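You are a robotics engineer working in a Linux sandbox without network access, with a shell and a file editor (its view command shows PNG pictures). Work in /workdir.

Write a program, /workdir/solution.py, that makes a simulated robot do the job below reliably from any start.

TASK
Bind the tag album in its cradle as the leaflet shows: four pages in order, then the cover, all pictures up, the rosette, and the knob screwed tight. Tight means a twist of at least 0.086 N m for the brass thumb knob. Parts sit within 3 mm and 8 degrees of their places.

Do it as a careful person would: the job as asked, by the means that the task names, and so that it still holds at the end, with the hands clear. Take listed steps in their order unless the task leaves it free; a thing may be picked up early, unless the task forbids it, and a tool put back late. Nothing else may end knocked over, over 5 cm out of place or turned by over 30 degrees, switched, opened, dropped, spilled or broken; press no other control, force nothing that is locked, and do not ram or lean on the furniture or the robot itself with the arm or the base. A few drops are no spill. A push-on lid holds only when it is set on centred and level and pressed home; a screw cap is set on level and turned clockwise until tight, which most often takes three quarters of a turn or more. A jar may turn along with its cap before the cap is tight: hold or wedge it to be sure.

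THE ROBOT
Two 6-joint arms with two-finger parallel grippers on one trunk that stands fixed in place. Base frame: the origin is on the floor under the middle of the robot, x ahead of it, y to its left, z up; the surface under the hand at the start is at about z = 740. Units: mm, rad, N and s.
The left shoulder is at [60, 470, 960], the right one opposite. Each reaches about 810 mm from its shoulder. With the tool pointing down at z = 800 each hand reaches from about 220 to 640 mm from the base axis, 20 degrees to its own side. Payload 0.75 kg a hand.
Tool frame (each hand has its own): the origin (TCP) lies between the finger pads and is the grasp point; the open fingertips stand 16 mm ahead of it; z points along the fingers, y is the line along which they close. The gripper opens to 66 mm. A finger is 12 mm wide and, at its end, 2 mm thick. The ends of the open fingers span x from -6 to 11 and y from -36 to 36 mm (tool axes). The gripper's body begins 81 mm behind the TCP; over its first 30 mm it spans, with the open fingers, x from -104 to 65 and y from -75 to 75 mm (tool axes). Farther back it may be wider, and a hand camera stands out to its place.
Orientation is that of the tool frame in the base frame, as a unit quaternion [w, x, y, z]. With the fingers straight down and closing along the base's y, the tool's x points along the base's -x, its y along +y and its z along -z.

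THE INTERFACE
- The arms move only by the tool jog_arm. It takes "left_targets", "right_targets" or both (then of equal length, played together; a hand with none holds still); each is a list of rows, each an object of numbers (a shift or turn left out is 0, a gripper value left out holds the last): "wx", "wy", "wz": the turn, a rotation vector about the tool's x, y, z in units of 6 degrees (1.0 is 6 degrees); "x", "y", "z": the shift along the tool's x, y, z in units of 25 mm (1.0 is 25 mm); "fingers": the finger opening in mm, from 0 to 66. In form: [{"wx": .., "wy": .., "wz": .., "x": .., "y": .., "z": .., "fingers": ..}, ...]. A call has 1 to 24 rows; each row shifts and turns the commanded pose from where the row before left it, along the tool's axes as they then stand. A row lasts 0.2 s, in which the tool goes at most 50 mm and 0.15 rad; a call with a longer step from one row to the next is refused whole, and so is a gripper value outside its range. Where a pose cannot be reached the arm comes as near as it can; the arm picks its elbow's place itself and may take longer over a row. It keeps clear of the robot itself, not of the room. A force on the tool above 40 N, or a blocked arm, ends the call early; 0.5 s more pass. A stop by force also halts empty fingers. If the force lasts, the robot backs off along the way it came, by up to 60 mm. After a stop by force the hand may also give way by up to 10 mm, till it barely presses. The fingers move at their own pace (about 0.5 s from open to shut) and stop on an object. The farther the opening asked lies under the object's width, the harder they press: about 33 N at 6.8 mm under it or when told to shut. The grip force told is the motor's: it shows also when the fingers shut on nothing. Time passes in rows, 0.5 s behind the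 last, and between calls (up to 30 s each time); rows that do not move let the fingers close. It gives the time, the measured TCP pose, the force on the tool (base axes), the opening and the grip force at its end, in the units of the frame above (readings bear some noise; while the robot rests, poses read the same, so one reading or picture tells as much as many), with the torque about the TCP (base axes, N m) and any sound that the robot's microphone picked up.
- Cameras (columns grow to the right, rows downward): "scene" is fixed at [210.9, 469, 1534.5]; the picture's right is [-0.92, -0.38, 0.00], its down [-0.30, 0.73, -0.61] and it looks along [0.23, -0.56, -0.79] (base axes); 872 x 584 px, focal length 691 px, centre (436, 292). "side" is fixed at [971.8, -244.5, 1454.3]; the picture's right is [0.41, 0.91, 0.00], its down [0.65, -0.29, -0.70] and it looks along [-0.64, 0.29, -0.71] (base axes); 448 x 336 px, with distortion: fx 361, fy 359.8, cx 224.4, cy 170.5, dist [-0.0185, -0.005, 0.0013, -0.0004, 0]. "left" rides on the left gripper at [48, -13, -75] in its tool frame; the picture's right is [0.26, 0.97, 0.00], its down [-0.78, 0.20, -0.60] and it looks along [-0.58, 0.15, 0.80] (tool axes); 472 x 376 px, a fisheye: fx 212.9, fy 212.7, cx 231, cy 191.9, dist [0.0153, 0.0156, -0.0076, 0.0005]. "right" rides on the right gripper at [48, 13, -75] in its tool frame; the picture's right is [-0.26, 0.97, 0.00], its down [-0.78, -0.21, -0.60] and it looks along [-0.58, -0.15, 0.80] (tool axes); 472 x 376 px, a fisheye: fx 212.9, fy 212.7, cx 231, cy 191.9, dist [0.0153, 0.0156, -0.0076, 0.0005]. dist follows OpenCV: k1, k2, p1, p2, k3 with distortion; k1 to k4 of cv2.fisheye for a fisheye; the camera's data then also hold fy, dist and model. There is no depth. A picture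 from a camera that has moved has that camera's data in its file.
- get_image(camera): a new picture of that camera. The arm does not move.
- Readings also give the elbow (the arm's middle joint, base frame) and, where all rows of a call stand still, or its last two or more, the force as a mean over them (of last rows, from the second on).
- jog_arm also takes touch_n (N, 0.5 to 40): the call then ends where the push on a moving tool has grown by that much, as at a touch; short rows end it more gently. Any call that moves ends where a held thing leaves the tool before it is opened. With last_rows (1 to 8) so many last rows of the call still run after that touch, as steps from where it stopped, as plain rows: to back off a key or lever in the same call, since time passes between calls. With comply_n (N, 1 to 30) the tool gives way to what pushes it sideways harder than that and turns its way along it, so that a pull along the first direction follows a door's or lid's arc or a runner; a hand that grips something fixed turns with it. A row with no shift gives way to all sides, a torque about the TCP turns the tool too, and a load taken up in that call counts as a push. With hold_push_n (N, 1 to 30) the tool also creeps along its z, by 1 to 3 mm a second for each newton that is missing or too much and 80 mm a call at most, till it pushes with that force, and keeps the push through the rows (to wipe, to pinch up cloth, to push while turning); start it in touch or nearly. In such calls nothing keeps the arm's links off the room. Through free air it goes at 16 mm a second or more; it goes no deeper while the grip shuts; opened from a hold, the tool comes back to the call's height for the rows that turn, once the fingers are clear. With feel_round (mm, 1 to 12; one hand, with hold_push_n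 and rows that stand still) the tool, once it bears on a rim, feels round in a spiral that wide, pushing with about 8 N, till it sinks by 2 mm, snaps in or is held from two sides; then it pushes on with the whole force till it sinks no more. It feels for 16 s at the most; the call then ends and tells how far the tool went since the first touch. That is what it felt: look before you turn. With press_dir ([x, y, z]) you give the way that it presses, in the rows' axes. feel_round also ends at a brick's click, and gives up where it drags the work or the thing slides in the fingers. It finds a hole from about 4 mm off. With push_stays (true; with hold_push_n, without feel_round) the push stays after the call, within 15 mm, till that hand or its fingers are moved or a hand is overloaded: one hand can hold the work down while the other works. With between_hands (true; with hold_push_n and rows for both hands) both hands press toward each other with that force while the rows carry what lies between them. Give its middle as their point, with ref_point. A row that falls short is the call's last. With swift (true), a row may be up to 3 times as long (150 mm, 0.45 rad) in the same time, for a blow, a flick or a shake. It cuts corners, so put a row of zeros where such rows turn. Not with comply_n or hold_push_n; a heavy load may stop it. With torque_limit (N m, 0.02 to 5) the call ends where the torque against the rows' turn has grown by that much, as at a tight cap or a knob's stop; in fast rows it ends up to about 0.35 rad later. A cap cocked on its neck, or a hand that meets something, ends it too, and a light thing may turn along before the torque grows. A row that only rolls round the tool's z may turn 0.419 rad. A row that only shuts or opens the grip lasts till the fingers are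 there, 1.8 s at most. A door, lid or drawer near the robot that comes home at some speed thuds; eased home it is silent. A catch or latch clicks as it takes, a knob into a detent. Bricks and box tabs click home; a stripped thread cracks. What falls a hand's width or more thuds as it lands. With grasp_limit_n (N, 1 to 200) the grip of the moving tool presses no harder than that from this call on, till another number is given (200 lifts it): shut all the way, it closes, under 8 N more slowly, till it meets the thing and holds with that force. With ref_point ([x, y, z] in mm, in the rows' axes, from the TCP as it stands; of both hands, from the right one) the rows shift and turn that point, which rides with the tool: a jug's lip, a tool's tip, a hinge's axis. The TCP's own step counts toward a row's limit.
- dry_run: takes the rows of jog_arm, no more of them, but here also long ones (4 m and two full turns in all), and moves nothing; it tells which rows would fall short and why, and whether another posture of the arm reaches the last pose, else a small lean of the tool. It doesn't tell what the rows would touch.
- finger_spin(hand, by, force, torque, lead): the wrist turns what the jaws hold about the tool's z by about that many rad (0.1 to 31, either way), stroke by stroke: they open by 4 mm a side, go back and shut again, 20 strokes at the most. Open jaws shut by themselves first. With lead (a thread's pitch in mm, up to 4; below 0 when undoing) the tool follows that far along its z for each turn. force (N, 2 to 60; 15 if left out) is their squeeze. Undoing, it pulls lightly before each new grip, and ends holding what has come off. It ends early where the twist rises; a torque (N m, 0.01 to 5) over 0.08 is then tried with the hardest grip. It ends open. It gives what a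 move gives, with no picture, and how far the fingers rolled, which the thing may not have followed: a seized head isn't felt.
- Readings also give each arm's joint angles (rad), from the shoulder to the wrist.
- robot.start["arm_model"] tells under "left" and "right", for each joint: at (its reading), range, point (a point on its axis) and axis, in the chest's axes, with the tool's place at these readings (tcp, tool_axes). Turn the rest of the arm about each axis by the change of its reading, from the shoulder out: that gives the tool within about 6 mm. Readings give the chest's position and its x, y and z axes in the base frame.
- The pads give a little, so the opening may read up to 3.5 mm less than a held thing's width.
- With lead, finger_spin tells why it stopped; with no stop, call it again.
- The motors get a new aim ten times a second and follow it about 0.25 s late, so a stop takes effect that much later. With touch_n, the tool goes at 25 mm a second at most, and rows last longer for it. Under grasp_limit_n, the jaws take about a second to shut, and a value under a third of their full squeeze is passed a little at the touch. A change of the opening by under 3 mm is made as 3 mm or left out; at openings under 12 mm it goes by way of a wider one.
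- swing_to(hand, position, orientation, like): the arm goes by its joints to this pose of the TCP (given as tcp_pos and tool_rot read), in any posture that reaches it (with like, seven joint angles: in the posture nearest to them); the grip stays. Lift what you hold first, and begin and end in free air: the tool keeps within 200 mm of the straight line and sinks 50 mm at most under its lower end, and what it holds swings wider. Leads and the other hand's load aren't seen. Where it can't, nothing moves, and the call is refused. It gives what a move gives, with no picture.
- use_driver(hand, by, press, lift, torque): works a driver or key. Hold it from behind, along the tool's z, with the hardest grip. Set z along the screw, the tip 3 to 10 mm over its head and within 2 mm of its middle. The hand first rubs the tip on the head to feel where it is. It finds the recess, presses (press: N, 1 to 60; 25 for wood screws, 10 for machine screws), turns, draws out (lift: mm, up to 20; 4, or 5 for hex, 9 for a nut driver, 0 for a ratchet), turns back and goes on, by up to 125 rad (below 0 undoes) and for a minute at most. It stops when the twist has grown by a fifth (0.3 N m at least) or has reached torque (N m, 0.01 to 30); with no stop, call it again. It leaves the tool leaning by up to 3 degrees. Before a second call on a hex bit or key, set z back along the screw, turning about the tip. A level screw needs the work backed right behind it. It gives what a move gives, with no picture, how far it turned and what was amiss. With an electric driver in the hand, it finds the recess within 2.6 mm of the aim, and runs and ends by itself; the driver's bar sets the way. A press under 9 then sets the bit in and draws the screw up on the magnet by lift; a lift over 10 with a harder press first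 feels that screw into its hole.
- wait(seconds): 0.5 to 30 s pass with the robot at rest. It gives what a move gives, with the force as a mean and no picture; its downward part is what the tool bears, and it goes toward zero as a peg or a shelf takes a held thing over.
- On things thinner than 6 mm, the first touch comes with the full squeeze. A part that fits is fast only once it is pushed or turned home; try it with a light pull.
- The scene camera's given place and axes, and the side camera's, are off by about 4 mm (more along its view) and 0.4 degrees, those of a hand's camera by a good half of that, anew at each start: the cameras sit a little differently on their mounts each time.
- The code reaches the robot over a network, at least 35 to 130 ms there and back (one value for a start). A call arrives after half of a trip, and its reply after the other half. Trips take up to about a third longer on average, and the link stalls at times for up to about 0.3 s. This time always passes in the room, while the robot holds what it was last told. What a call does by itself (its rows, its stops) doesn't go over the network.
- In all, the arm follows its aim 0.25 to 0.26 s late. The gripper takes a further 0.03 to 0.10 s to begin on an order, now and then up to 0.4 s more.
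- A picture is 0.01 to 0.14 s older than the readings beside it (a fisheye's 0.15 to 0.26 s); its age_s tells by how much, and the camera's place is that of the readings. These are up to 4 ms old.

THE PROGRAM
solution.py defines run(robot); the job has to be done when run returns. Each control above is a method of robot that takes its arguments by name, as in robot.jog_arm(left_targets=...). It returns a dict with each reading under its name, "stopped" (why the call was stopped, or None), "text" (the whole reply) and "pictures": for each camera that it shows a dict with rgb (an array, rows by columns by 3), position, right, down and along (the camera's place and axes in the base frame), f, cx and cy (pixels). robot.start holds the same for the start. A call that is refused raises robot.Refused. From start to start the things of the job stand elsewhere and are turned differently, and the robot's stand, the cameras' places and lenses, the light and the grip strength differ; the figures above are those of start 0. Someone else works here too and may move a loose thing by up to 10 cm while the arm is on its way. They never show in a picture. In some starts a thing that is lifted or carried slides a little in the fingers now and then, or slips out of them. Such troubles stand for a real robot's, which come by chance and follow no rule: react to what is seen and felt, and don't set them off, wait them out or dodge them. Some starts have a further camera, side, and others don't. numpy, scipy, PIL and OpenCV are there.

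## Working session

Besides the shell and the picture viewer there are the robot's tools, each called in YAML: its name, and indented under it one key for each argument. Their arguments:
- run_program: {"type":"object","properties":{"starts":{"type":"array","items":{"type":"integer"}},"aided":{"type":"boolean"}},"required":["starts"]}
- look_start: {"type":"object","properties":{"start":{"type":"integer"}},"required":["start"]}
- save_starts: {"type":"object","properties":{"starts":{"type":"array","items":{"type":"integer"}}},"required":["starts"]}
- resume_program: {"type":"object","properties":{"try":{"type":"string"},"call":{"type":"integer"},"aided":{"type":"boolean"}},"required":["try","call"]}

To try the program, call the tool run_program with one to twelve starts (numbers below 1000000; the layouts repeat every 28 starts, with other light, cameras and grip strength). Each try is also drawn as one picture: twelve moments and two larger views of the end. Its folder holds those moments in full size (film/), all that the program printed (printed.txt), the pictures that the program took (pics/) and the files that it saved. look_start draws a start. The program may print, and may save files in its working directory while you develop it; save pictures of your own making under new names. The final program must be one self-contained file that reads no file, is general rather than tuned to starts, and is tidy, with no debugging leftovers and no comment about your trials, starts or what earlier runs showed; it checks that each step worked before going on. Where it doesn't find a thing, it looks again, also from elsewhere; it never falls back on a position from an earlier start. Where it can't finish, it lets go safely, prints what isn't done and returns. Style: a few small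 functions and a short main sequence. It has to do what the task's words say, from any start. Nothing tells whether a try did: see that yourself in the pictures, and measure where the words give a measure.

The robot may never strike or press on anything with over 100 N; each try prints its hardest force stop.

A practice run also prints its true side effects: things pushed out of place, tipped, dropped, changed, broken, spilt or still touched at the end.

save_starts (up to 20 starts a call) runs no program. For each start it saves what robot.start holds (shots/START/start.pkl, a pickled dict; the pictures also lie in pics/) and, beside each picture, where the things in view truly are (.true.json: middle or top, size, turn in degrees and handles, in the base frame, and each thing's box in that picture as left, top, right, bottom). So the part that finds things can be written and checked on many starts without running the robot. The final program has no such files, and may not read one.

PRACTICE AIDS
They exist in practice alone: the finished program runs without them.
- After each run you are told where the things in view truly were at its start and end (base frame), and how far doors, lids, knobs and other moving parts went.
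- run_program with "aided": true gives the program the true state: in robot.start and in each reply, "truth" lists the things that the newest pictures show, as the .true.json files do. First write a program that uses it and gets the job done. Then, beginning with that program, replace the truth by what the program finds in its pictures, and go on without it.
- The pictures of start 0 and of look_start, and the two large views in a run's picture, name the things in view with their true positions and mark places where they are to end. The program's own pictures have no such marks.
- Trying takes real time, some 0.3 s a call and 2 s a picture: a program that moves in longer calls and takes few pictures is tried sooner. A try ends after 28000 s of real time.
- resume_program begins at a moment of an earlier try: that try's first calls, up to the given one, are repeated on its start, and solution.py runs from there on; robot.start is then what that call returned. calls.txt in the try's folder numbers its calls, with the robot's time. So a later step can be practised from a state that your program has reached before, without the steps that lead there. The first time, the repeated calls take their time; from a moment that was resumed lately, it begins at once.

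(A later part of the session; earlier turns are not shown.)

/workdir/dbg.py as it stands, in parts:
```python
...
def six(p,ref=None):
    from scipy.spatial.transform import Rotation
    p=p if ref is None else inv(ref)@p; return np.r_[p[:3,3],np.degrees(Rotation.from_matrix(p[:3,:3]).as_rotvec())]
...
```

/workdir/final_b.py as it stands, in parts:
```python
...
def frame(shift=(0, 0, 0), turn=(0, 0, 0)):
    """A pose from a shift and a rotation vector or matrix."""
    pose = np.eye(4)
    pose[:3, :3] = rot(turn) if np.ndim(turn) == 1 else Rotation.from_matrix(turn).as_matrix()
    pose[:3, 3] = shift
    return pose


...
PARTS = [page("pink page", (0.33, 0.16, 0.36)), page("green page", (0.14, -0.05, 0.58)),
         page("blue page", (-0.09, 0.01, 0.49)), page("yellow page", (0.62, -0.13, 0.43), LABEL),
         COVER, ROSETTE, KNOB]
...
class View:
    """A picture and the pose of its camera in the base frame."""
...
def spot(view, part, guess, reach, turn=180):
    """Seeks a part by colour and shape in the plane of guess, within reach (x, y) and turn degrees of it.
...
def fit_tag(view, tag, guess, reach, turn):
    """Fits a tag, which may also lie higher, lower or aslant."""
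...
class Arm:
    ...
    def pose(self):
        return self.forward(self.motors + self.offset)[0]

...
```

```bash
cd /workdir; cat p2.py | head -420
```

```text
# ---------------------------------------------------------------- arms

JOINTS, SHOULDER, ELBOW, WRIST = [0, 1, 3, 4, 5, 6], 1, 2, [3, 4, 5]
FRICTION = np.array([2.2, 20, 5, 3, 4, 3]) / 1000
ROOM = np.array([0.17, 0.06, 0.17, 0.17, 0.17, 0.17])
PINCH, TIP = (3, 0, 11), (-1.3, 0, 16)


class Arm:
    """One arm. Its poses are those of the links: the motors' readings plus offsets that its camera has shown."""

    def __init__(self, robot, side):
        self.robot, self.side, self.sign = robot, side, 1 if side == "left" else -1
        self.heading = -90 * self.sign
        model, chest = robot.start["arm_model"][side], np.array(robot.start["chest position"])
        self.zero, self.limits, points, axes = (np.array(model[key], float)[JOINTS]
                                                for key in ("at", "range", "point", "axis"))
        self.points, self.axes = points + chest, axes / norm(axes, axis=1, keepdims=True)
        self.limits[ELBOW:-1] = (0.3, 2.9), (-1.4, 1.4), (0.1, 2.15)
        self.tool = frame(model["tcp"] + chest, np.array(model["tool_axes"]).T)
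        self.offset, self.droop, self.way = np.zeros((3, 6))
        self.friction, self.sliding = FRICTION, False
        self.board = self.grain = self.source = None
        self.read(robot.start)
        self.command = self.pose
        view = View(robot.start["pictures"][side])
        share, tool = fit_outlines(view, self.pose, finger_outlines(self.opening, 22), (3, 0.001), 14, True)
        log(side, 'mount', share, six(tool, self.pose))  #D
        self.mount = inv(tool if share > 0.5 else self.pose) @ view.pose

    def forward(self, joints):
        """The tool's pose and the Jacobian."""
        pose, points, axes = np.eye(4), [], []
        for point, axis, angle in zip(self.points, self.axes, joints - self.zero):
            points.append(apply(pose, point))
            axes.append(pose[:3, :3] @ axis)
            turn = rot(axis * angle)
            pose = pose @ np.block([[turn, (point - turn @ point)[:, None]], [np.eye(4)[3]]])
        pose = pose @ self.tool
        return pose, np.vstack([np.cross(axes, pose[:3, 3] - np.array(points)).T, np.array(axes).T])

    def inverse(self, goal, joints):
        """The joints, near the given ones, that bring the tool as close to goal as they can."""
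        weight, bounds = np.repeat([1, 200], 3), self.limits.T + self.offset
        return least_squares(lambda x: gap(goal, self.forward(x)[0]) * weight, joints.clip(*bounds),
                             lambda x: self.forward(x)[1] * weight[:, None], bounds, xtol=1e-5).x

    def reaches(self, *goals):
        """Whether the hand can go through these poses with room to spare in every joint."""
        pose, joints = self.pose, self.motors + self.offset
        for goal in goals:
            for pose in line(pose, goal, 100, 0.5):
                joints = self.inverse(pose, joints)
            room = abs(self.limits.T + self.offset - joints)
            if (room < ROOM).any() or not np.allclose(self.forward(joints)[0], goal, atol=0.02):
                return False
        return True

    def read(self, reply):
        """Takes in a reply; the joint and pose readings are merged, as both are noisy."""
        self.opening = reply[self.side + "_gripper_width"]
        joints = np.array(reply[self.side + "_joint angles"])[JOINTS]
        turn = Rotation.from_quat(np.roll(reply[self.side + "_tool_rot"], -1)).as_rotvec()
        pose, slope = self.forward(joints)
        weight = 1 / np.repeat([0.12, 0.001], 3)
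        slope, miss = slope * weight[:, None], gap(pose, frame(reply[self.side + "_tcp_pos"], turn)) * weight
        self.motors = joints + np.linalg.solve(slope.T @ slope + np.eye(6) / 0.0006 ** 2, slope.T @ miss)
        self.reply = reply  #D

    @property
    def pose(self):
        return self.forward(self.motors + self.offset)[0]

    def jog(self, poses, fingers=None, **options):
        """Sends commanded poses as rows. Gives True if a torque limit among the options ended them."""
        steps, last = [], self.command
        for pose in poses:
            for part in line(last, pose, 48, 0.145):
                steps.append(inv(last) @ part)
                last = part
        rows = [dict(zip(("x", "y", "z", "wx", "wy", "wz"),
                         np.r_[step[:3, 3] / 25, np.degrees(rotvec(step[:3, :3])) / 6].tolist())) for step in steps]
        if fingers is not None:
            rows[0]["fingers"] = float(fingers)
        for first in range(0, len(rows), 24):
            try:
                reply = self.robot.jog_arm(**{self.side + "_targets": rows[first:first + 24]}, **options)
            except self.robot.Refused as refusal:
                raise Trouble(refusal) from refusal
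            self.read(reply)
            if reply["stopped"]:
                self.command = self.forward(self.motors)[0]
                if "left the tool" in reply["stopped"]:
                    self.source = None
                if "torque grew" in reply["stopped"]:
                    return True
                raise Trouble(reply["stopped"])
            self.command = np.linalg.multi_dot([self.command, *steps[first:first + 24]])
        return False

    def move(self, *goals, step=30, fingers=None, free=True):
        """Moves along straight lines, aiming each joint beyond its goal by its droop and friction.

        These are learnt from how far free moves miss.
        """
        pose, joints, aims = self.pose, self.motors + self.offset, []
        for goal in goals:
            for pose in line(pose, goal, step):
                before, joints = joints, self.inverse(pose, joints)
                self.way = np.where(abs(joints - before) > 0.0005, np.sign(joints - before), self.way)
                aims.append(joints - self.offset + self.droop + self.way * self.friction)
        self.sliding = False
        self.jog([self.forward(aim)[0] for aim in aims + aims[-1:]], fingers)
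        miss = (joints - self.offset - self.motors) * free
        self.droop = (self.droop + 0.5 * miss).clip(-0.05, 0.05)
        self.friction = (self.friction + 0.25 * self.way * miss).clip(0.5 * FRICTION, 1.5 * FRICTION)
        log('    move', gap(goal, self.pose)[:3], 'miss', miss * 1000, 'way', self.way[1], 'droop', self.droop[1:3] * 1000, 'fr', self.friction[1:3] * 1000)  #D

    def travel(self, goal, fingers=None):
        """Goes to goal by a way that is clear of everything on the board."""
        ends = [raised(pose, max(0, MAT_Z + 72 - pose[2, 3])) for pose in (self.pose, goal)]
        self.move(*ends, goal, fingers=fingers)

    def nudge(self, goal, drop):
        """Lowers the aim a little by the shoulder, while the wrist steers the fingers over goal. Gives the miss.

        The other joints rest, as they would move in jerks.
        """
        pose, slope = self.forward(self.motors + self.offset)
        miss = gap(pose @ frame(PINCH), goal @ frame(PINCH)).clip(-3, 3)
        wanted = 0.7 * miss[0], 0.7 * miss[1], -drop, 0.7 * miss[5]
        aim = self.inverse(self.command, self.motors)
        aim[[SHOULDER, *WRIST]] += np.linalg.solve(slope[np.ix_([0, 1, 2, 5], [SHOULDER, *WRIST])], wanted)
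        self.jog([self.forward(aim)[0]] * 2)
        return gap(goal @ frame(PINCH), self.pose @ frame(PINCH))

    def sink(self, goal, step, push=8):
        """Lowers the hand onto goal, until it is there or, bearing on something, lags its aim by push.

        Tells whether it got there.
        """
        left, lag, shoulder = gap(goal, self.pose)[2], 0, self.motors[SHOULDER]
        trace = []  #D
        while left > 1 and lag < (push if self.sliding else 36):
            drop = min(step, left) if self.sliding else 4
            before, left = left, self.nudge(goal, drop)[2]
            lag = max(0, lag + drop - before + left)
            if not self.sliding and self.motors[SHOULDER] > shoulder + 0.0015:
                self.sliding, lag = True, 0
                trace.append('|')  #D
            trace.append(gap(goal @ frame(PINCH), self.pose @ frame(PINCH))[:3])  #D
        log('    sink', *trace, 'lag', lag)  #D
        return left <= 1

    def centre(self, goal):
        """Steers the fingers exactly over goal."""
        for _ in range(6):
            if norm(self.nudge(goal, 0)[:2]) < 0.45:
                break
        log('    centred', _, gap(goal @ frame(PINCH), self.pose @ frame(PINCH))[:3])  #D

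    def at_ease(self):
        """The commanded pose under which the hand stays where it is and presses on nothing."""
        return self.forward(self.motors + self.droop + 0.25 * self.way * self.friction)[0]

    def shut(self, force):
        self.jog([self.command] * 7, 0, grasp_limit_n=force)

    def let_go(self, opening):
        """Opens the fingers and lifts them clear."""
        self.jog([self.at_ease()] * 4, opening)
        self.source = None
        self.move(raised(self.pose, 40), step=12)

    def park(self):
        goal = hand_at((330, 390 * self.sign, MAT_Z + 250), 1.25 * self.heading, 10)
        if norm(gap(self.pose, goal)[:3]) > 40:
            self.travel(goal, 66)

    def look(self):
        self.jog([self.command])
        picture = self.robot.get_image(camera=self.side)["pictures"][self.side]
        fingers = [apply(self.pose, points) for points, _ in finger_outlines(self.opening, 80)]
        return View(picture, self.pose @ self.mount, fingers)

    def look_at_board(self):
        view = self.look()
        self.board = self.grain.locate(view, self.board)
        return view

    def learn_offsets(self, seen, rough):
        """Fits the joints' offsets so that the board, seen at one pose, lies level and near its rough pose."""
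        def board(offset):
            return self.forward(self.motors + offset)[0] @ in_hand

        in_hand, spread = inv(self.pose) @ seen, (8, 8, 0.2, 0.001, 0.001, 0.01)
        self.offset = least_squares(lambda x: np.r_[x / 0.03, gap(rough, board(x)) / spread], self.offset).x
        self.board = board(self.offset)


# ---------------------------------------------------------------- the steps

SEARCH_CENTRE = frame((490, -40, MAT_Z))  # the middle of the table's area in which the board is sought
WORK_PLACE = frame((430, 20, MAT_Z))  # where both hands reach the post with ease
FREE_PLACE = np.array([-85, 110, 8])  # where the fingers hold the knob on bare mat, in the board's frame
TILT, FAR_TILT = 20, 35  # degrees; the hand leans so that its camera looks down, and more to reach far
TIGHT = 0.086  # N m
ATTEMPTS = 12


class Bench:
    """The robot's arms and how far the job has got.

    That is: the board's rough pose and how far it has been slid, the album's top tag, the part last lifted,
    and places where the part being sought has proved not to be.
    """

    def __init__(self, robot):
        self.robot, self.arms = robot, (Arm(robot, "left"), Arm(robot, "right"))
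        self.board, self.top, self.ready = SEARCH_CENTRE, BACK, False
        self.slider, self.slid = None, np.zeros(3)
        self.ruled_out, self.handled = [], None

    def make_room(self, arm=None):
        """Parks the hands, but for this arm's."""
        for other in self.arms:
            if other is not arm:
                other.park()


def seat_of(part):
    """The pose of a part in the bound album, in the board's frame."""
    below = PARTS[:PARTS.index(part) + 1] if part in PARTS else []
    return frame(HOLE * (not part.is_tag) + (0, 0, BACK_TOP + sum(each.thickness for each in below)))


def survey(bench, first):
    """Views of the whole board, one by one: from the fixed cameras, and from the hands' above it."""
    sources = [(camera, None) for camera in ("scene", "side") if camera in bench.robot.start["pictures"]]
    sources += [(arm, y) for y in (40, 170) for arm in bench.arms]
    first %= len(sources)
    for source, y in sources[first:] + sources[:first]:
        bench.make_room(source)
        log('  survey', getattr(source, 'side', source))  #D
        if y is None:
            yield View(bench.robot.get_image(camera=source)["pictures"][source])
        else:
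            above = min(bench.board[0, 3], 470) - 50, bench.board[1, 3] / 2 + y * source.sign, MAT_Z + 190
            source.travel(hand_at(above, source.heading, 30), 66)
            yield source.look()


def find(bench, part, guess, reach, turn, attempt):
    """The rough pose of a part near guess. The album's top tag lies level, so its rim is fitted as well."""
    found = []
    for view in survey(bench, attempt):
        view.hide(apply(pose, arc(part.width)[0]) for pose in bench.ruled_out if part is not bench.top)
        score, pose = spot(view, part, guess, reach, turn)
        if part is bench.top:
            share, pose = fit_outlines(view, pose, [TAG_RIM], (8, 8, 0.1, 0.001, 0.001, 0.2), 6, True)
            score = (score + share) / 2
        found.append((score, pose))
        log('  find', part.name, score, six(pose, bench.board))  #D
        if score > 0.6:
            break
    score, pose = best_of(found)
    if score < 0.4:
        raise Trouble(f"the {part.name} is nowhere to be seen")
    return pose


def calibrate(bench, arm, tilt):
    """Teaches an arm its joints' offsets and the mat's grain from two looks at the album's top tag."""
    def look_from(point, reach):
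        arm.travel(arm.board @ seat @ hand_at(point, arm.heading, tilt), 66)
        view = arm.look()
        _, rough = spot(view, bench.top, arm.board @ seat, reach, 15)
        return view, measure(view, rim, rough, least=0.65) @ inv(seat)

    bench.make_room(arm)
    arm.board, seat, rim = bench.board, seat_of(bench.top), replace(bench.top, outlines=[TAG_RIM])
    far_view, far_board = look_from((0, 22 * arm.sign, 90), 55)
    arm.learn_offsets(far_board, bench.board)
    view, seen = look_from((0, 0, 50), 20)
    seen = level_board(view, seen, far_view, far_board, seat[2, 3])
    log('  levelled', six(seen, arm.board))  #D
    arm.learn_offsets(seen, bench.board)
    arm.grain = Grain(view, seen)
    log(arm.side, 'offsets', arm.offset * 1000, 'board', six(arm.board, bench.board))  #D


def slide_board(bench, shift):
    """Slides the board over the table by the near pin of its cradle."""
    def hold(height=0):
        pin = PIN + (0, 0, max(22, seat_of(bench.top)[2, 3] + 0.5) + height)
        return hand_at(apply(arm.board, pin), arm.heading, FAR_TILT, TIP)

    arm = bench.slider
    bench.make_room(arm)
    arm.travel(hold(45), 26)
    arm.look_at_board()
    arm.move(hold(20), step=12)
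    arm.look_at_board()
    arm.sink(hold(), 4)
    arm.shut(200)
    goal = frame(shift) @ hold()
    for count in range(16):
        before, pin = arm.pose, hold()
        way = gap(pin, goal)[:3] * (1, 1, 0)
        if norm(way) < 8 + count:
            return arm.let_go(26)
        if not 3 < arm.opening < 11:
            raise Trouble("the fingers do not hold the cradle's pin")
        ahead = way / norm(way) * min(norm(way) + 14, 40)
        arm.move(frame(ahead - (0, 0, 2)) @ pin, step=5, free=False)
        arm.board = frame(gap(before, arm.pose)[:3] * (1, 1, 0)) @ arm.board
        arm.look_at_board()
        bench.slid += gap(pin, hold())[:3] * (1, 1, 0)
        log('  slid', bench.slid, 'hand', gap(hold(), arm.pose)[:3], arm.reply[arm.side + '_force'], arm.opening)  #D
    raise Trouble("the board does not slide")


def prepare(bench, attempt):
    """Finds the board, draws it to where both arms reach the post with ease, and calibrates them on it."""
    def find_board(guess):
        below = frame((0, 0, -seat_of(bench.top)[2, 3]))
        bench.board = find(bench, bench.top, guess @ inv(below), (120, 160), 18, attempt // 3) @ below

    before = bench.board
    find_board(before)
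    bench.ready &= norm(gap(before, bench.board)[:2]) < 10
    if bench.ready:
        return
    if norm(gap(bench.board, WORK_PLACE)[:2]) > (40 if bench.slider else 25):
        bench.slider = bench.slider or bench.arms[int(bench.board[1, 3] < 10)]
        calibrate(bench, bench.slider, FAR_TILT)
        slide_board(bench, gap(bench.slider.board, WORK_PLACE)[:3])
        find_board(WORK_PLACE)
    for arm in bench.arms:
        calibrate(bench, arm, TILT)
    bench.ready = True


def examine(arm, part, rough, attempt, reach=40, least=0.7):
    """Looks at a part from close above, a small part from two sides. Gives its pose and the last view."""
    def look_from(shift):
        aside = 25 * np.array([np.sin(2.4 * attempt), np.sin(1.7 * attempt), 0])
        goals = [hand_at(rough[:3, 3] + shift + aside, arm.heading, tilt) for tilt in (TILT, FAR_TILT)]
        arm.travel(goals[0] if arm.reaches(goals[0]) else goals[1], 66)

    if part.is_tag:
        look_from((0, 0, 70))
        view = arm.look()
        pose = recognise(view, part, measure(view, part, rough, reach, 180, least))
    else:
        place, sightings = frame(apply(inv(arm.board), rough[:3, 3])), []
        for shift, width in ((20, 0, 75), reach), ((-15, 0, 50), min(reach, 12)):
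            look_from(shift)
            view = arm.look_at_board()
            rough = measure(view, part, arm.board @ place, width, least=least)
            place = inv(arm.board) @ rough
            sightings.append((view.eye(arm.board), place[:3, 3]))
        pose = arm.board @ frame(crossing(sightings), rotvec(place[:3, :3]) * (0, 0, 1))
        log('    crossing', crossing(sightings))  #D
    if not -6 < pose[2, 3] - MAT_Z < 60:
        raise Absent(f"the {part.name} is not where it was expected")
    return pose, view


def intrusion(hand, opening):
    """How deep the fingers' flanks reach into the cradle's space, with the hand's pose in the board's frame."""
    flanks = [(x + slope * up, side * (opening / 2 + 3 + 0.46 * up), 16 - up)
              for x, slope in ((-6, -0.33), (3, 0), (11, 0.21)) for side in (-1, 1) for up in range(0, 46, 3)]
    return max(0, (CRADLE - abs(apply(hand, flanks))).min(1).max())


def grasps(arm, part, pose, view):
    """Poses of the hand on a part, in the part's frame; first those with the fingers clear and over bare mat."""
    def grasp(tilt, turn):
        return hand_at((0, 0, -min(part.thickness / 2, 2.5)), arm.heading + turn, tilt, PINCH)

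    def cost(option):
        tilt, turn = option
        fingers = [pose @ spin(np.radians(turn)) @ frame((side * (part.width / 2 + 11), 0, 0)) for side in (-1, 1)]
        bare = [likeness(view.tones(finger, (-6, 7, -8, 9), 1, 1)[0] * (1, 1, 0.3), MAT).mean() for finger in fingers]
        depth = intrusion(inv(arm.board) @ pose @ grasp(tilt, turn), part.width + 16) if part is KNOB else 0
        return max(2 - sum(bare), 0.3) + depth / 10 + abs(turn) / 900 + abs(tilt - best_tilt) / 100

    lies_flat = part is ROSETTE and abs(pose[2, 3] - MAT_Z - RISER_TOP) > 5
    best_tilt = 0 if lies_flat else TILT
    turns = [0] if part.is_tag else range(-135, 1, 45) if part is ROSETTE else range(-120, 31, 30)
    options = sorted(((tilt, turn * arm.sign) for tilt in (TILT, 2, FAR_TILT) for turn in turns), key=cost)
    log('    crowding', [(o, round(float(cost(o)), 2)) for o in options[:5]])  #D
    return [grasp(*option) for option in options]


def pick(arm, part, pose, grasp):
    """Takes a part and lifts it. Gives its pose in the hand."""
    arm.travel(raised(pose @ grasp, 35), min(66, part.width + 16))
    arm.move(raised(pose @ grasp, 16), step=10)
    if part.is_tag:
        pose = measure(arm.look(), part, pose)
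    else:
        on_board, view = inv(arm.board) @ pose, arm.look_at_board()
        pose = measure(view, part, arm.board @ on_board, 8)
    floor = min(0, apply(inv(arm.board), pose[:3, 3])[2] - part.thickness)
    depth = floor - apply(inv(arm.board) @ pose @ grasp, TIP)[2]
    goal = raised(pose @ grasp, max(0, depth - 2.5))
    if not arm.sink(goal, 3.5, 11):
        arm.jog([arm.at_ease()])
    arm.shut(18)
    log('    grip', arm.opening, arm.reply[arm.side + '_grip_force'], gap(goal, arm.pose)[:3], 'depth', depth)  #D
    if abs(arm.opening - part.width) > 4:
        raise Trouble(f"the fingers missed the {part.name}")
    held, arm.source = inv(arm.pose) @ pose, arm.pose
    arm.move(raised(arm.pose, 45), step=15)
    return inv(arm.pose) @ measure(arm.look(), part, arm.pose @ held)
```

```bash
cd /workdir; cat p2.py | tail -n +421
```

```text
def thread(arm, part, held):
    """Lowers a held part over the post and lets it go a little above its seat."""
    def goal(height):
        mouth = frame(HOLE + (x, y, height), (-0.035 * part.is_tag, 0, 0))
        return arm.board @ mouth @ frame(-part.mouth) @ inv(held)

    def check():
        nonlocal held
        pose = measure(arm.look_at_board(), part, arm.pose @ held, 8)
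        held = inv(arm.pose) @ pose
        log('    mouth', apply(inv(arm.board) @ pose, part.mouth) - HOLE, six(pose, arm.board)[3:])  #D
        return apply(inv(arm.board) @ pose, part.mouth) - HOLE

    for x, y in (0, 0), (0, 0), (0, 1), (1, 0), (0, -1), (-1, 0):
        arm.travel(goal(POST_TOP + 26))
        check()
        arm.move(goal(POST_TOP + 16), step=6)
        arm.sink(goal(POST_TOP + 4.5), 2.5)
        check()
        arm.centre(goal(POST_TOP))
        arm.sink(goal(THREAD_TOP), 2, 7)
        mouth = check()
        if mouth[2] < POST_TOP - 3 and norm(mouth[:2]) < 2.5:
            break
        log('    MISSED')  #D
    else:
        raise Trouble(f"the {part.name} does not go over the post")
    if part.is_tag:
        x, y = (mouth[:2] + (x, y)) / 2
        arm.sink(goal(max(seat_of(part)[2, 3] + 2.5, 24)), 2, 5)
    arm.let_go(part.width + 10)


def press_home(arm, tag, near=HOLE):
    """Sees that a tag lies flat on the stack in the cradle; an end that does not is pressed and rubbed in."""
    seat, ends = seat_of(tag), np.array([near, (0, -30, 0)])
    for _ in range(5):
        arm.travel(arm.board @ seat @ hand_at((0, 0, 50), arm.heading, TILT, PINCH), 66)
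        view = arm.look_at_board()
        pose = recognise(view, tag, measure(view, tag, arm.board @ seat, 6, 6))
        head, tail = offs = apply(inv(arm.board @ seat) @ pose, ends) - ends
        log('  seated', six(pose, arm.board @ seat), 'hole', head, 'tail', tail); tru(arm.robot, tag.name, 'back')  #D
        if norm(head[:2]) > 7 or head[2] + seat[2, 3] > POST_TOP + 1 or head[2] + tail[2] < -3.6:
            raise Absent(f"the {tag.name} is not on the post")
        if norm(head[:2]) < 1.8 and max(head[2], tail[2]) < 1.6:
            return
        end = int(tail[2] > head[2] + 1)
        shift = offs[end] * (1, 1, 0)
        tips = arm.board @ seat @ hand_at(ends[end] + shift + (0, 1, -4), arm.heading, TILT, TIP)
        arm.move(raised(tips, POST_TOP + 14 - seat[2, 3]), step=12, fingers=15)
        arm.sink(tips, 3, 6)
        arm.jog([frame(point - shift) @ arm.command for point in [*arc(3.5, degrees=range(0, 540, 45))[0], 0]])
        log('    wiggled', gap(tips, arm.pose)[:3], arm.reply[arm.side + '_force'])  #D
        arm.let_go(15)
    raise Trouble(f"the {tag.name} does not lie flat")


def check_on_post(arm, part, attempt, height):
    """Checks that a small part sits on the post, within height of its seat."""
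    guess = arm.board @ raised(seat_of(part), height / 3)
    pose, _ = examine(arm, part, guess, attempt, 6, 0.4 if part is KNOB else 0.7)
    off = apply(inv(arm.board @ seat_of(part)), pose[:3, 3])
    log('  on post', off); tru(arm.robot, part.name)  #D
    if norm(off[:2]) > 2.5 or not -5 < off[2] < height:
        raise Absent(f"the {part.name} is not down on the post")


def topple(arm):
    """Sets the held knob down on the free place with the hand leaning far back, so that it tips a quarter turn."""
    goal = arm.board @ hand_at(FREE_PLACE, arm.heading, -40, PINCH)
    arm.travel(raised(goal, 22))
    arm.sink(goal, 3, 5)
    arm.jog([arm.at_ease()] * 5, 28)
    log('  toppled'); tru(arm.robot, 'knob')  #D


def stand_up(arm, grasp):
    """Takes the knob, which lies on its side between the open fingers, and stands it on one of its faces."""
    arm.sink(grasp, 3, 5)
    arm.shut(18)
    log('  regrip', gap(grasp, arm.pose)[:3], arm.opening); tru(arm.robot, 'knob')  #D
    if abs(arm.opening - KNOB.width) > 3:
        raise Trouble("the fingers missed the knob")
    topple(arm)
    arm.let_go(28)


def turn_over(arm, pose):
    """Takes the knob from pose and turns it over on the mat, by way of its side."""
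    pick(arm, KNOB, pose, hand_at((0, 0, -2.5), arm.heading, FAR_TILT, PINCH))
    topple(arm)
    grasp = arm.board @ hand_at(FREE_PLACE, arm.heading, TILT, PINCH)
    arm.move(raised(grasp, 8))
    stand_up(arm, grasp)


def set_upright(arm, rough):
    """Looks straight down for the knob lying on its side on the mat, and stands it up on the free place."""
    place = frame((*apply(inv(arm.board), rough[:3, 3])[:2], KNOB.width / 2))
    for _ in range(2):
        arm.travel(arm.board @ hand_at(place[:3, 3] + (0, 0, 135), arm.heading, TILT, arm.mount[:3, 3]), 66)
        view = arm.look_at_board()
        place = inv(arm.board) @ lying_knob(view, arm.board @ place)
    log('  lying', six(place)); tru(arm.robot, 'knob', 'back')  #D
    options = [place @ hand_at((0, 0, -1), heading, tilt, PINCH) for tilt in (TILT, 5) for heading in (0, 180)]
    for option in sorted(options, key=lambda option: intrusion(option, 34)):
        grasp = arm.board @ option
        if arm.reaches(raised(grasp, 60), grasp):
            arm.travel(raised(grasp, 22), 34)
            return stand_up(arm, grasp)
    raise Trouble("no hand reaches the knob")


def examine_loose(arm, part, rough, attempt):
    """Examines a loose part. A knob that has fallen on its side is stood up first."""
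    try:
        return examine(arm, part, rough, attempt)
    except Absent:
        if part is not KNOB:
            raise
    set_upright(arm, rough)
    return examine(arm, part, arm.board @ frame(FREE_PLACE + (0, 0, 3)), attempt)


def fetch(bench, part, attempt):
    """Finds a part and takes it with an arm that reaches both it and the post. Gives the arm and its hold."""
    reach = (135, 335) if attempt < 6 else (230, 400)
    rough = find(bench, part, bench.board @ frame((-30, 0, RISER_TOP)), reach, 180, attempt)
    places = rough[:2, 3], (bench.board @ seat_of(part))[:2, 3]
    for arm in sorted(bench.arms, key=lambda arm: max(norm(place - arm.points[0, :2]) for place in places)):
        bench.make_room(arm)
        bench.ruled_out.append(rough)
        pose, view = examine_loose(arm, part, rough, attempt)
        bench.ruled_out.pop()
        if part is KNOB and norm(gap(arm.board @ seat_of(part), pose)[:3]) < 7:
            raise Trouble("the knob is on its thread already")
        for grasp in grasps(arm, part, pose, view):
            take, give = pose @ grasp, arm.board @ seat_of(part) @ grasp
            if arm.reaches(raised(take, 45), take, raised(give, 45), give):
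                return arm, pick(arm, part, pose, grasp)
    raise Trouble(f"no hand reaches the {part.name}")


def stroke(arm, speed, torque):
    """Grips the knob afresh and turns it by speed (rad a row) under a light push. Tells if the torque was met."""
    def grip(height=0):
        return arm.board @ hand_at(HOLE + (0, 0, 33.5 + height), 240, 0, (1.5, 0, 16))

    off = gap(grip(), arm.pose)
    if norm(off[:2]) > 4 or abs(off[2]) > 2.5:
        arm.travel(grip(28), 28)
        arm.look_at_board()
        arm.move(grip(15), step=8)
        arm.sink(grip(), 3)
        arm.jog([arm.at_ease()])
        log('  arrived', gap(grip(), arm.pose)[:3])  #D
    if norm(gap(grip(), arm.pose)[:2]) > 1.2:
        arm.centre(grip())
    start = arm.command
    arm.shut(200)
    if abs(arm.opening - KNOB.width) > 3:
        arm.let_go(28)
        raise Absent("the fingers find no knob on the post")
    gripped = gap(grip(), arm.pose)[:3]  #D
    arm.jog([raised(start, -7)])
    met = arm.jog([raised(start, -7) @ spin(speed * row) for row in range(1, 24)], torque_limit=torque)
    turned = start @ spin(rotvec((inv(start) @ arm.command)[:3, :3])[2])
    log('  stroke', speed, torque, met, 'turn', rotvec((inv(start) @ arm.command)[:3, :3])[2], gripped, apply(inv(arm.board) @ arm.pose, (0, 0, 16)) - HOLE, arm.opening, arm.reply['left_grip_force']); tru(arm.robot, 'knob', 'rosette', 'back')  #D
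    arm.jog([turned] * 4, 28)
    arm.jog(line(turned, start, 48, 0.14))
    return met


def tighten(arm):
    """Turns the knob down until it bears, then on in slow strokes, and tries that it withstands the twist.

    A knob that never comes to bear is upside down.
    """
    if not any(stroke(arm, 0.13, 0.04) for _ in range(22)):
        arm.let_go(28)
        turn_over(arm, arm.board @ seat_of(KNOB))
        raise Absent("the knob's thread did not take, so it has been turned over")
    for _ in range(3):
        stroke(arm, 0.03, 2 * TIGHT)
    if not stroke(arm, 0.03, 1.3 * TIGHT):
        raise Trouble("the knob does not withstand the twist")
    arm.let_go(28)


def settle(bench, part, attempt):
    """Checks that a part is on the post, and brings it home."""
    arm = bench.arms[0]
    bench.make_room(arm)
    if part.is_tag:
        press_home(arm, part)
        bench.top = part
        return
    check_on_post(arm, part, attempt, 8.5)
    if part is KNOB:
        tighten(arm)
        check_on_post(arm, part, attempt, 3)
        press_home(arm, COVER, (0, 14, 0))


def add(bench, attempt, part):
    """Binds a part into the album. An earlier attempt may have got it onto the post already."""
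    if part is bench.handled:
        with suppress(Absent):
            return settle(bench, part, attempt)
    arm, held = fetch(bench, part, attempt)
    bench.handled, bench.ruled_out = part, []
    thread(arm, part, held)
    settle(bench, part, attempt)


def return_board(bench, _attempt):
    slide_board(bench, -bench.slid)


def put_back(arm):
    """Sets down what the hand holds where it came from, lets go and lifts the hand clear."""
    with suppress(Trouble):
        if arm.source is not None and arm.opening > 10:
            arm.travel(raised(arm.source, 20))
            arm.sink(arm.source, 4)
    with suppress(Trouble):
        if arm.source is not None or arm.pose[2, 3] < MAT_Z + 65:
            arm.let_go(min(66, arm.opening + 12))


def persist(bench, step, *arguments):
    """Does a step, and again after trouble, with the hands emptied and clear. Tells whether it worked."""
    lost = False
    for attempt in range(ATTEMPTS):
        if attempt % 3 == 0:
            bench.ruled_out.clear()
        try:
            if lost or not bench.ready:
                prepare(bench, attempt)
            step(bench, attempt, *arguments)
            return True
        except Trouble as trouble:
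            print("Trouble:", trouble)
            log('TROUBLE', trouble)  #D
            lost = isinstance(trouble, Lost)
            for arm in bench.arms:
                put_back(arm)
    return False


def run(robot):
    bench, parts = Bench(robot), list(PARTS)
    while parts and persist(bench, add, parts[0]):
        parts.pop(0)
        log('=====', parts[0].name if parts else 'return', max(a.reply['time_s'] for a in bench.arms)); checkpoint(robot, parts[0].name if parts else 'return', bench)  #D
    for part in parts:
        print(f"Not done: binding in the {part.name}")
    if norm(bench.slid) > 10 and not persist(bench, return_board):
        print("Not done: sliding the board back")
    with suppress(Trouble):
        bench.make_room()
```

```bash
cd /workdir; ls runs | tail -14; ls runs/036_start69 runs/036_start71 | head -30; cat runs/036_start69/printed.txt | tail -50; echo; cat runs/036_start71/printed.txt | tail -40; cat x_drop.py; cat build.py
```

```text
035_start42
035_start45
036_start56
036_start58
036_start60
036_start62
036_start64
036_start66
036_start68
036_start69
036_start71
036_start73
036_start80
036_start82
runs/036_start69:
calls.txt
film
film.png
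pics
printed.txt
solution.py

runs/036_start71:
calls.txt
film
film.png
pics
printed.txt
solution.py
Trouble: stopped in row 7 (left hand): the held thing left the tool; the commanded pose is now the measured one
Trouble: the front cover is not where it was expected
Trouble: stopped in row 6 (left hand): the held thing left the tool; the commanded pose is now the measured one
Trouble: no hand reaches the front cover
Trouble: no hand reaches the front cover
Trouble: no hand reaches the front cover
Trouble: no hand reaches the front cover
Trouble: no hand reaches the front cover
Trouble: no hand reaches the front cover
Trouble: no hand reaches the front cover
Trouble: no hand reaches the front cover
Trouble: no hand reaches the front cover
Not done: binding in the front cover
Not done: binding in the rosette
Not done: binding in the knob

Trouble: stopped in row 10 (right hand): the held thing left the tool; the commanded pose is now the measured one
Trouble: stopped in row 2 (right hand): the force on the tool passed its limit at 40 N (the readings are from after the stop); the commanded pose is now the measured one
Trouble: the fingers missed the pink page
Trouble: the fingers missed the pink page
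Trouble: the fingers missed the pink page
Trouble: the fingers missed the pink page
Trouble: the fingers missed the pink page
Trouble: the fingers missed the pink page
Trouble: the fingers missed the pink page
Trouble: the fingers missed the pink page
Trouble: the fingers missed the pink page
Trouble: the fingers missed the pink page
Not done: binding in the pink page
Not done: binding in the green page
Not done: binding in the blue page
Not done: binding in the yellow page
Not done: binding in the front cover
Not done: binding in the rosette
Not done: binding in the knob
Trouble: the fingers do not hold the cradle's pin
Trouble: the fingers do not hold the cradle's pin
Trouble: the fingers do not hold the cradle's pin
Trouble: the fingers do not hold the cradle's pin
Trouble: the fingers do not hold the cradle's pin
Trouble: the fingers do not hold the cradle's pin
Trouble: the fingers do not hold the cradle's pin
Trouble: the fingers do not hold the cradle's pin
Trouble: the fingers do not hold the cradle's pin
Trouble: the fingers do not hold the cradle's pin
Trouble: the fingers do not hold the cradle's pin
Trouble: the fingers do not hold the cradle's pin
Not done: sliding the board back
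RUN='026_start10'
DROPS={'rosette':[0.25,0.15,0.1,0.93],'knob':[0.88]}
_thread=thread
def thread(arm,part,held):
    if DROPS.get(part.name):
        f=DROPS[part.name].pop(0)
        goal=arm.board@frame(HOLE+(0,0,POST_TOP+26))@frame(-part.mouth)@inv(held)
        start=raised(arm.pose,max(0,MAT_Z+72-arm.pose[2,3])); way=line(start,goal,4); k=int(f*len(way))
        arm.move(start,way[max(0,k-4)])
        arm.move(way[min(k+4,len(way)-1)],step=14,fingers=part.width+6); arm.source=None
        arm.jog([arm.command]*5,0)
        log('DROPPED',part.name,f); arm.park(); tru(arm.robot,part.name)
        raise Trouble('dropped on purpose')
    _thread(arm,part,held)
def run(robot):
    bench=restore(globals(),robot,RUN,'rosette')
    for part in (ROSETTE,KNOB):
        log('RESULT',part.name,persist(bench,add,part))
    bench.make_room()
import sys,re
s=open('p1.py').read()+open('p2.py').read()
if sys.argv[1:2]==['final']:
    s=''.join(l for l in s.splitlines(True) if not l.rstrip().endswith('#D'))
    open('solution.py','w').write(s)
else:
    s=s.replace("import cv2\n","import sys; sys.path.insert(0,'/workdir')\nfrom dbg import log,six,mark,tru,checkpoint,instrument,Counting,restore\nimport cv2\n",1)
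    open('sol.py','w').write(s)
    s+="\ninstrument(globals())\n"
    if len(sys.argv)>1: s+=open(sys.argv[1]).read()
    s+="\n_run=run\ndef run(robot): _run(Counting(robot))\n"
    open('solution.py','w').write(s)
```

```bash
cd /workdir; cat runs/036_start58/printed.txt | tail -30; sed -n 60,125p runs/036_start71/calls.txt | cut -c1-200
```

```text
Trouble: that is not the blue page
Trouble: that is not the blue page
Trouble: the blue page is nowhere to be seen
Trouble: that is not the blue page
Trouble: the blue page is nowhere to be seen
Trouble: the blue page is nowhere to be seen
60 88.8 s jog_arm
61 91.4 s jog_arm
62 93.0 s jog_arm
63 93.8 s jog_arm
64 94.0 s get_image
65 96.9 s jog_arm
66 101.2 s jog_arm
67 105.2 s jog_arm
68 106.0 s jog_arm
69 106.2 s get_image
70 111.2 s jog_arm
71 111.4 s get_image
72 116.2 s jog_arm
73 117.0 s jog_arm
74 117.2 s get_image
75 119.7 s jog_arm
76 120.9 s jog_arm
77 121.7 s jog_arm
78 121.8 s get_image
79 122.9 s jog_arm
80 123.9 s jog_arm
81 125.0 s jog_arm
82 126.0 s jog_arm
83 127.0 s jog_arm
84 128.0 s jog_arm
85 129.1 s jog_arm
86 130.1 s jog_arm
87 131.3 s jog_arm
88 132.8 s jog_arm
89 134.4 s jog_arm
90 138.5 s jog_arm
91 142.5 s jog_arm
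92 143.3 s jog_arm
93 143.5 s get_image
94 147.1 s jog_arm
95 147.9 s jog_arm
96 148.0 s get_image
97 150.8 s jog_arm
98 151.6 s jog_arm
99 151.8 s get_image
100 156.9 s jog_arm
101 160.9 s jog_arm
102 161.8 s jog_arm
103 161.9 s get_image
104 164.2 s jog_arm
105 165.4 s jog_arm
106 166.2 s jog_arm
107 166.3 s get_image
108 167.4 s jog_arm
109 168.4 s jog_arm
110 169.5 s jog_arm
111 170.5 s jog_arm
112 171.5 s jog_arm
113 172.3 s jog_arm
114 176.7 s jog_arm
115 178.6 s jog_arm
116 180.2 s jog_arm
117 184.3 s jog_arm
118 188.3 s jog_arm
119 189.2 s jog_arm
120 189.3 s get_image
121 194.7 s jog_arm
122 198.5 s jog_arm
123 199.4 s jog_arm
124 199.5 s get_image
125 202.2 s jog_arm
```

```bash
cd /workdir; cat dbg.py; cat mont.py; ls runs/036_start58/pics | grep png | awk -F_ '$1>=170 && $1<=300' | tr '\n' ' '; echo; ls runs/036_start69/pics | grep png | awk -F_ '$1>=330 && $1<=420' | tr '\n' ' '
```

```text
import pickle, numpy as np, cv2
from numpy.linalg import inv
np.set_printoptions(precision=1,suppress=True,linewidth=250)
LOG=None; N=[0]; CALLS=[0]; S={}
def log(*a):
    global LOG
    if S.get('quiet'): return
    if LOG is None: LOG=open(S.get('log','log.txt'),'w')
    print(*[f'{x:.2f}' if isinstance(x,(float,np.floating)) else x for x in a],file=LOG,flush=True)
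def six(p,ref=None):
    from scipy.spatial.transform import Rotation
    p=p if ref is None else inv(ref)@p; return np.r_[p[:3,3],np.degrees(Rotation.from_matrix(p[:3,:3]).as_rotvec())]
def mark(v,pose,part):
    if not hasattr(v,'n'): return
    if not hasattr(v,'im'):
        v.im=cv2.resize(v.lens['rgb'],None,fx=3,fy=3,interpolation=cv2.INTER_CUBIC)
    for p in v.pixels(pose,np.vstack([o[0] for o in part.outlines])): cv2.circle(v.im,tuple(np.int32((p+.5)*3*4)),5,(255,0,0),-1,shift=2)
    cv2.imwrite(f'm{v.n:03d}.jpg',v.im[...,::-1])
def tru(robot,*names):
    if 'truth' not in robot.start: return
    r=robot.get_image(camera='scene'); log('        T',*[(t['name'][6:15],t['centre'],t['yaw'],t['tilt']) for t in r['truth'] if any(n.split()[0] in t['name'] for n in names)])
def checkpoint(robot,name,bench):
    arms=[{a:b for a,b in x.__dict__.items() if a not in('robot','reply')} for x in bench.arms]
    for a in arms:
        if a.get('grain') is not None: a['grain']=dict(a['grain'].__dict__)
    d=dict(arms=arms,board=bench.board,top=bench.top.name,slider=bench.slider and bench.slider.side,slid=bench.slid)
    pickle.dump(d,open(f'cp_{name.split()[0]}.pkl','wb')); log('checkpoint',name,'call',CALLS[0])
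def instrument(g):
    Arm=g['Arm']; look=Arm.look
    def look2(s):
        v=look(s); N[0]+=1; v.n=N[0]
        pickle.dump(dict(pic=v.lens,pose=v.pose,tool=s.pose,opening=s.opening,side=s.side,board=s.board),open(f'v{v.n:03d}.pkl','wb')); return v
    Arm.look=look2
class Counting:
    def __init__(s,r): s._r=r
    def __getattr__(s,n):
        f=getattr(s._r,n)
        if n in('jog_arm','get_image','wait'):
            def g(*a,**k):
                CALLS[0]+=1; r=f(*a,**k)
                if r.get('stopped') and 'torque grew' not in r['stopped']: log('!! STOP',r['stopped'][:120])
                for l in r['text'].split('\n'):
                    if any(w in l for w in('sound','heard','thud','crack','click')): log('!! SOUND',l[:120])
                return r
            return g
        return f
def restore(g,robot,run,name):
    d=pickle.load(open(f'/workdir/runs/{run}/cp_{name}.pkl','rb')); arms=[]
    for x in d['arms']:
        a=g['Arm'].__new__(g['Arm']); a.__dict__.update(x); a.robot=robot; a.reply=robot.start
        if x.get('grain') is not None: a.grain=g['Grain'].__new__(g['Grain']); a.grain.__dict__.update(x['grain'])
        arms.append(a)
    b=g['Bench'].__new__(g['Bench']); b.robot=robot; b.arms=tuple(arms); b.board=d['board']; b.slid=d['slid']; b.ruled_out=[]; b.handled=None; b.ready=True
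    b.top=[p for p in [g['BACK']]+g['PARTS'] if p.name==d['top']][0]; b.slider=d['slider'] and arms[d['slider']=='right']
    return b
import sys,glob,cv2,numpy as np
ims=[]
for a in sys.argv[2:]:
    r,n=a.split(':'); f=glob.glob(f'runs/{r}/pics/{int(n):03d}_*.png')[0]
    im=cv2.resize(cv2.imread(f),(472,376),interpolation=cv2.INTER_AREA); cv2.putText(im,r[-2:]+' '+f.split('/')[-1],(5,20),0,.6,(0,255,255),2); ims.append(im)
c=int(sys.argv[1])
while len(ims)%c: ims.append(ims[0]*0)
cv2.imwrite('v/a.png',np.vstack([np.hstack(ims[i:i+c]) for i in range(0,len(ims),c)]))
176_left.png 179_scene.png 182_right.png 184_side.png 188_left.png 192_right.png 197_left.png 201_right.png 204_scene.png 207_left.png 210_left.png 215_right.png 219_left.png 224_right.png 226_scene.png 227_side.png 230_right.png 234_left.png 239_right.png 241_scene.png 244_right.png 248_left.png 253_right.png 255_scene.png 256_side.png 259_left.png 263_right.png 267_right.png 269_scene.png 270_side.png 273_left.png 277_right.png 282_left.png 284_scene.png 287_right.png 291_right.png 299_right.png 
333_left.png 335_side.png 338_left.png 342_left.png 345_left.png 348_left.png 351_left.png 355_left.png 373_left.png 378_left.png 382_right.png 386_left.png 391_right.png 395_left.png 399_left.png 402_left.png 406_right.png 411_left.png 415_right.png 417_scene.png 418_side.png 
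```

```bash
cd /workdir; python3 mont.py 4 036_start58:179 036_start58:182 036_start58:184 036_start58:210 036_start58:244 036_start58:284 036_start58:287 036_start58:291 036_start69:395 036_start69:399 036_start69:402 036_start69:406
```

```text
(no output)
```

View /workdir/v/a.png

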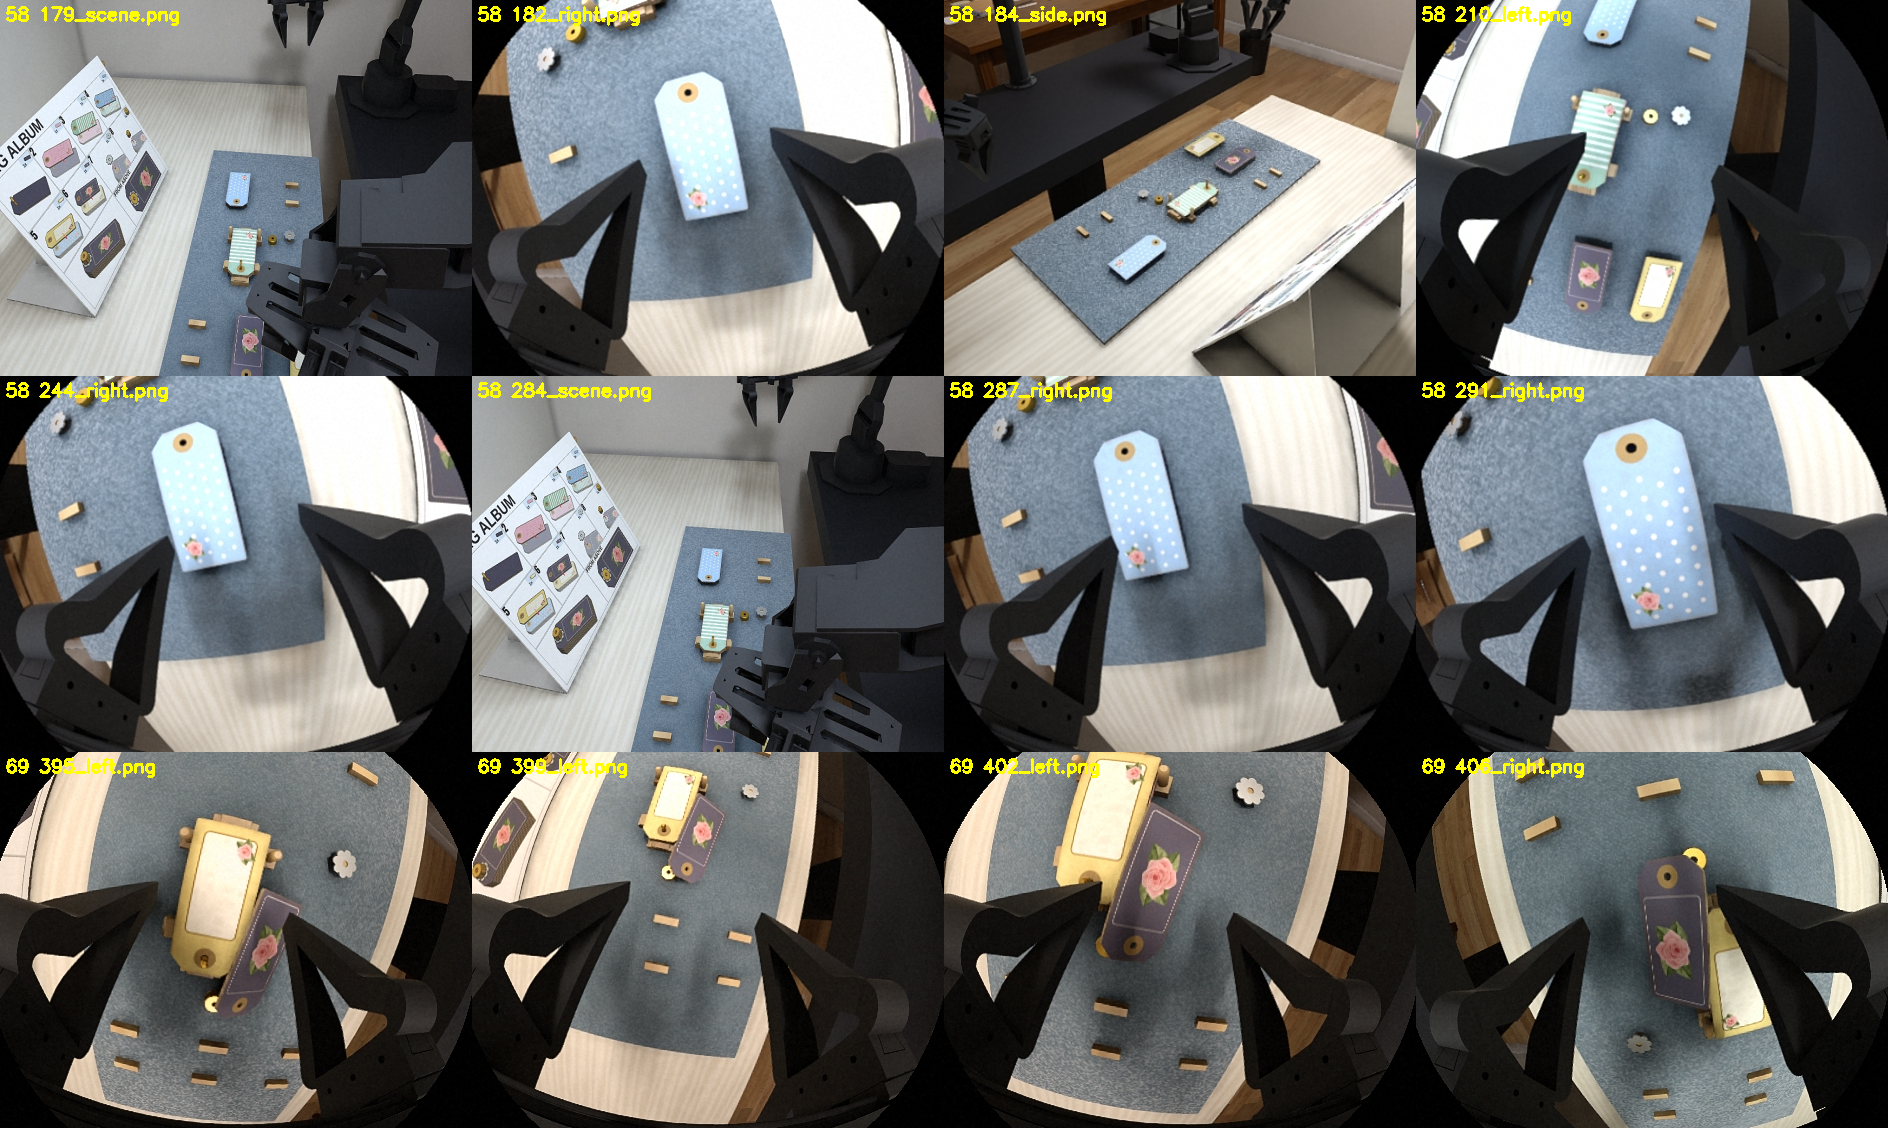

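```bash
cd /workdir; cat > t_rec.py <<'E'
import json,glob,sys,numpy as np,cv2
from PIL import Image
import final_b as S
from dbg import six
def load(run,n):
    f=glob.glob(f'runs/{run}/pics/{n:03d}_*.png')[0]; d=json.load(open(f[:-4]+'.json')); d['rgb']=np.array(Image.open(f).convert('RGB')); return d
d=load('036_start58',182); print({k:v for k,v in d.items() if k!='rgb'})
for run,n,i in (('036_start58',182,2),('036_start58',244,2),('036_start58',287,2),('036_start69',402,4),('036_start69',406,4),('036_start71',74,0),('036_start71',103,0)):
    d=load(run,n); v=S.View(d); part=S.PARTS[i]
    c=v.pose[:3,3]+v.pose[:3,2]*(762-v.pose[2,3])/v.pose[2,2]
    s,r=S.spot(v,part,S.frame(c),100,180)
    sh,p=S.fit_tag(v,part,r,40,180)
    print(run,n,round(s,2),round(sh,2),six(p),'normal',p[:3,2].round(2).tolist(),[(t.name[:5],round(S.spot(v,t,p,2,0)[0],2)) for t in S.PARTS[:5]])
    print('   x axis z',round(float(np.degrees(np.arcsin(p[2,0]))),1),'y axis z',round(float(np.degrees(np.arcsin(p[2,1]))),1))
E
python3 t_rec.py; python3 mont.py 4 036_start71:69 036_start71:71 036_start71:74 036_start71:78 036_start71:99 036_start71:103 036_start71:107 036_start71:124
```

```text
{'position': [477.1, -155.2, 926.6], 'right': [0.9691, -0.2401, -0.0553], 'down': [-0.2166, -0.9372, 0.2737], 'along': [-0.1176, -0.2533, -0.9602], 'f': 212.9, 'cx': 231.0, 'cy': 191.9, 'fy': 212.7, 'dist': [0.0153, 0.0156, -0.0076, 0.0005], 'model': 'fisheye', 'age_s': 0.2}
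036_start58 182 0.38 1.0 [ 463.8 -163.   761.8    0.1   -1.3   -0.9] normal [-0.02, -0.0, 1.0] [('pink ', 0.45), ('green', 0.75), ('blue ', 0.39), ('yello', 0.42), ('front', 0.4)]
   x axis z 1.3 y axis z 0.1
036_start58 244 0.34 0.99 [ 464.2 -163.6  761.3   -0.3   -1.2   -0.8] normal [-0.02, 0.01, 1.0] [('pink ', 0.45), ('green', 0.75), ('blue ', 0.34), ('yello', 0.43), ('front', 0.41)]
   x axis z 1.2 y axis z -0.3
036_start58 287 0.49 0.98 [ 464.1 -163.7  761.3   -0.    -1.1   -0.9] normal [-0.02, 0.0, 1.0] [('pink ', 0.4), ('green', 0.41), ('blue ', 0.49), ('yello', 0.37), ('front', 0.36)]
   x axis z 1.1 y axis z -0.0
036_start69 402 0.63 0.96 [401.1  71.8 770.7  -1.7 -26.5   1.6] normal [-0.45, 0.02, 0.89] [('pink ', 0.33), ('green', 0.06), ('blue ', 0.02), ('yello', -0.06), ('front', 0.74)]
   x axis z 26.4 y axis z -2.0
036_start69 406 0.58 0.86 [395.7  81.2 769.9   0.8 -32.5  -6.1] normal [-0.54, 0.02, 0.84] [('pink ', 0.2), ('green', 0.04), ('blue ', 0.03), ('yello', -0.07), ('front', 0.68)]
   x axis z 32.4 y axis z 2.4Traceback (most recent call last):
  File "/workdir/t_rec.py", line 9, in <module>
    d=load(run,n); v=S.View(d); part=S.PARTS[i]
  File "/workdir/t_rec.py", line 6, in load
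    f=glob.glob(f'runs/{run}/pics/{n:03d}_*.png')[0]; d=json.load(open(f[:-4]+'.json')); d['rgb']=np.array(Image.open(f).convert('RGB')); return d
      ~~~~~~~~~~~~~~~~~~~~~~~~~~~~~~~~~~~~~~~~~~~^^^
IndexError: list index out of range
Traceback (most recent call last):
  File "/workdir/mont.py", line 4, in <module>
    r,n=a.split(':'); f=glob.glob(f'runs/{r}/pics/{int(n):03d}_*.png')[0]
                        ~~~~~~~~~~~~~~~~~~~~~~~~~~~~~~~~~~~~~~~~~~~~~~^^^
IndexError: list index out of range
```

View /workdir/v/a.png

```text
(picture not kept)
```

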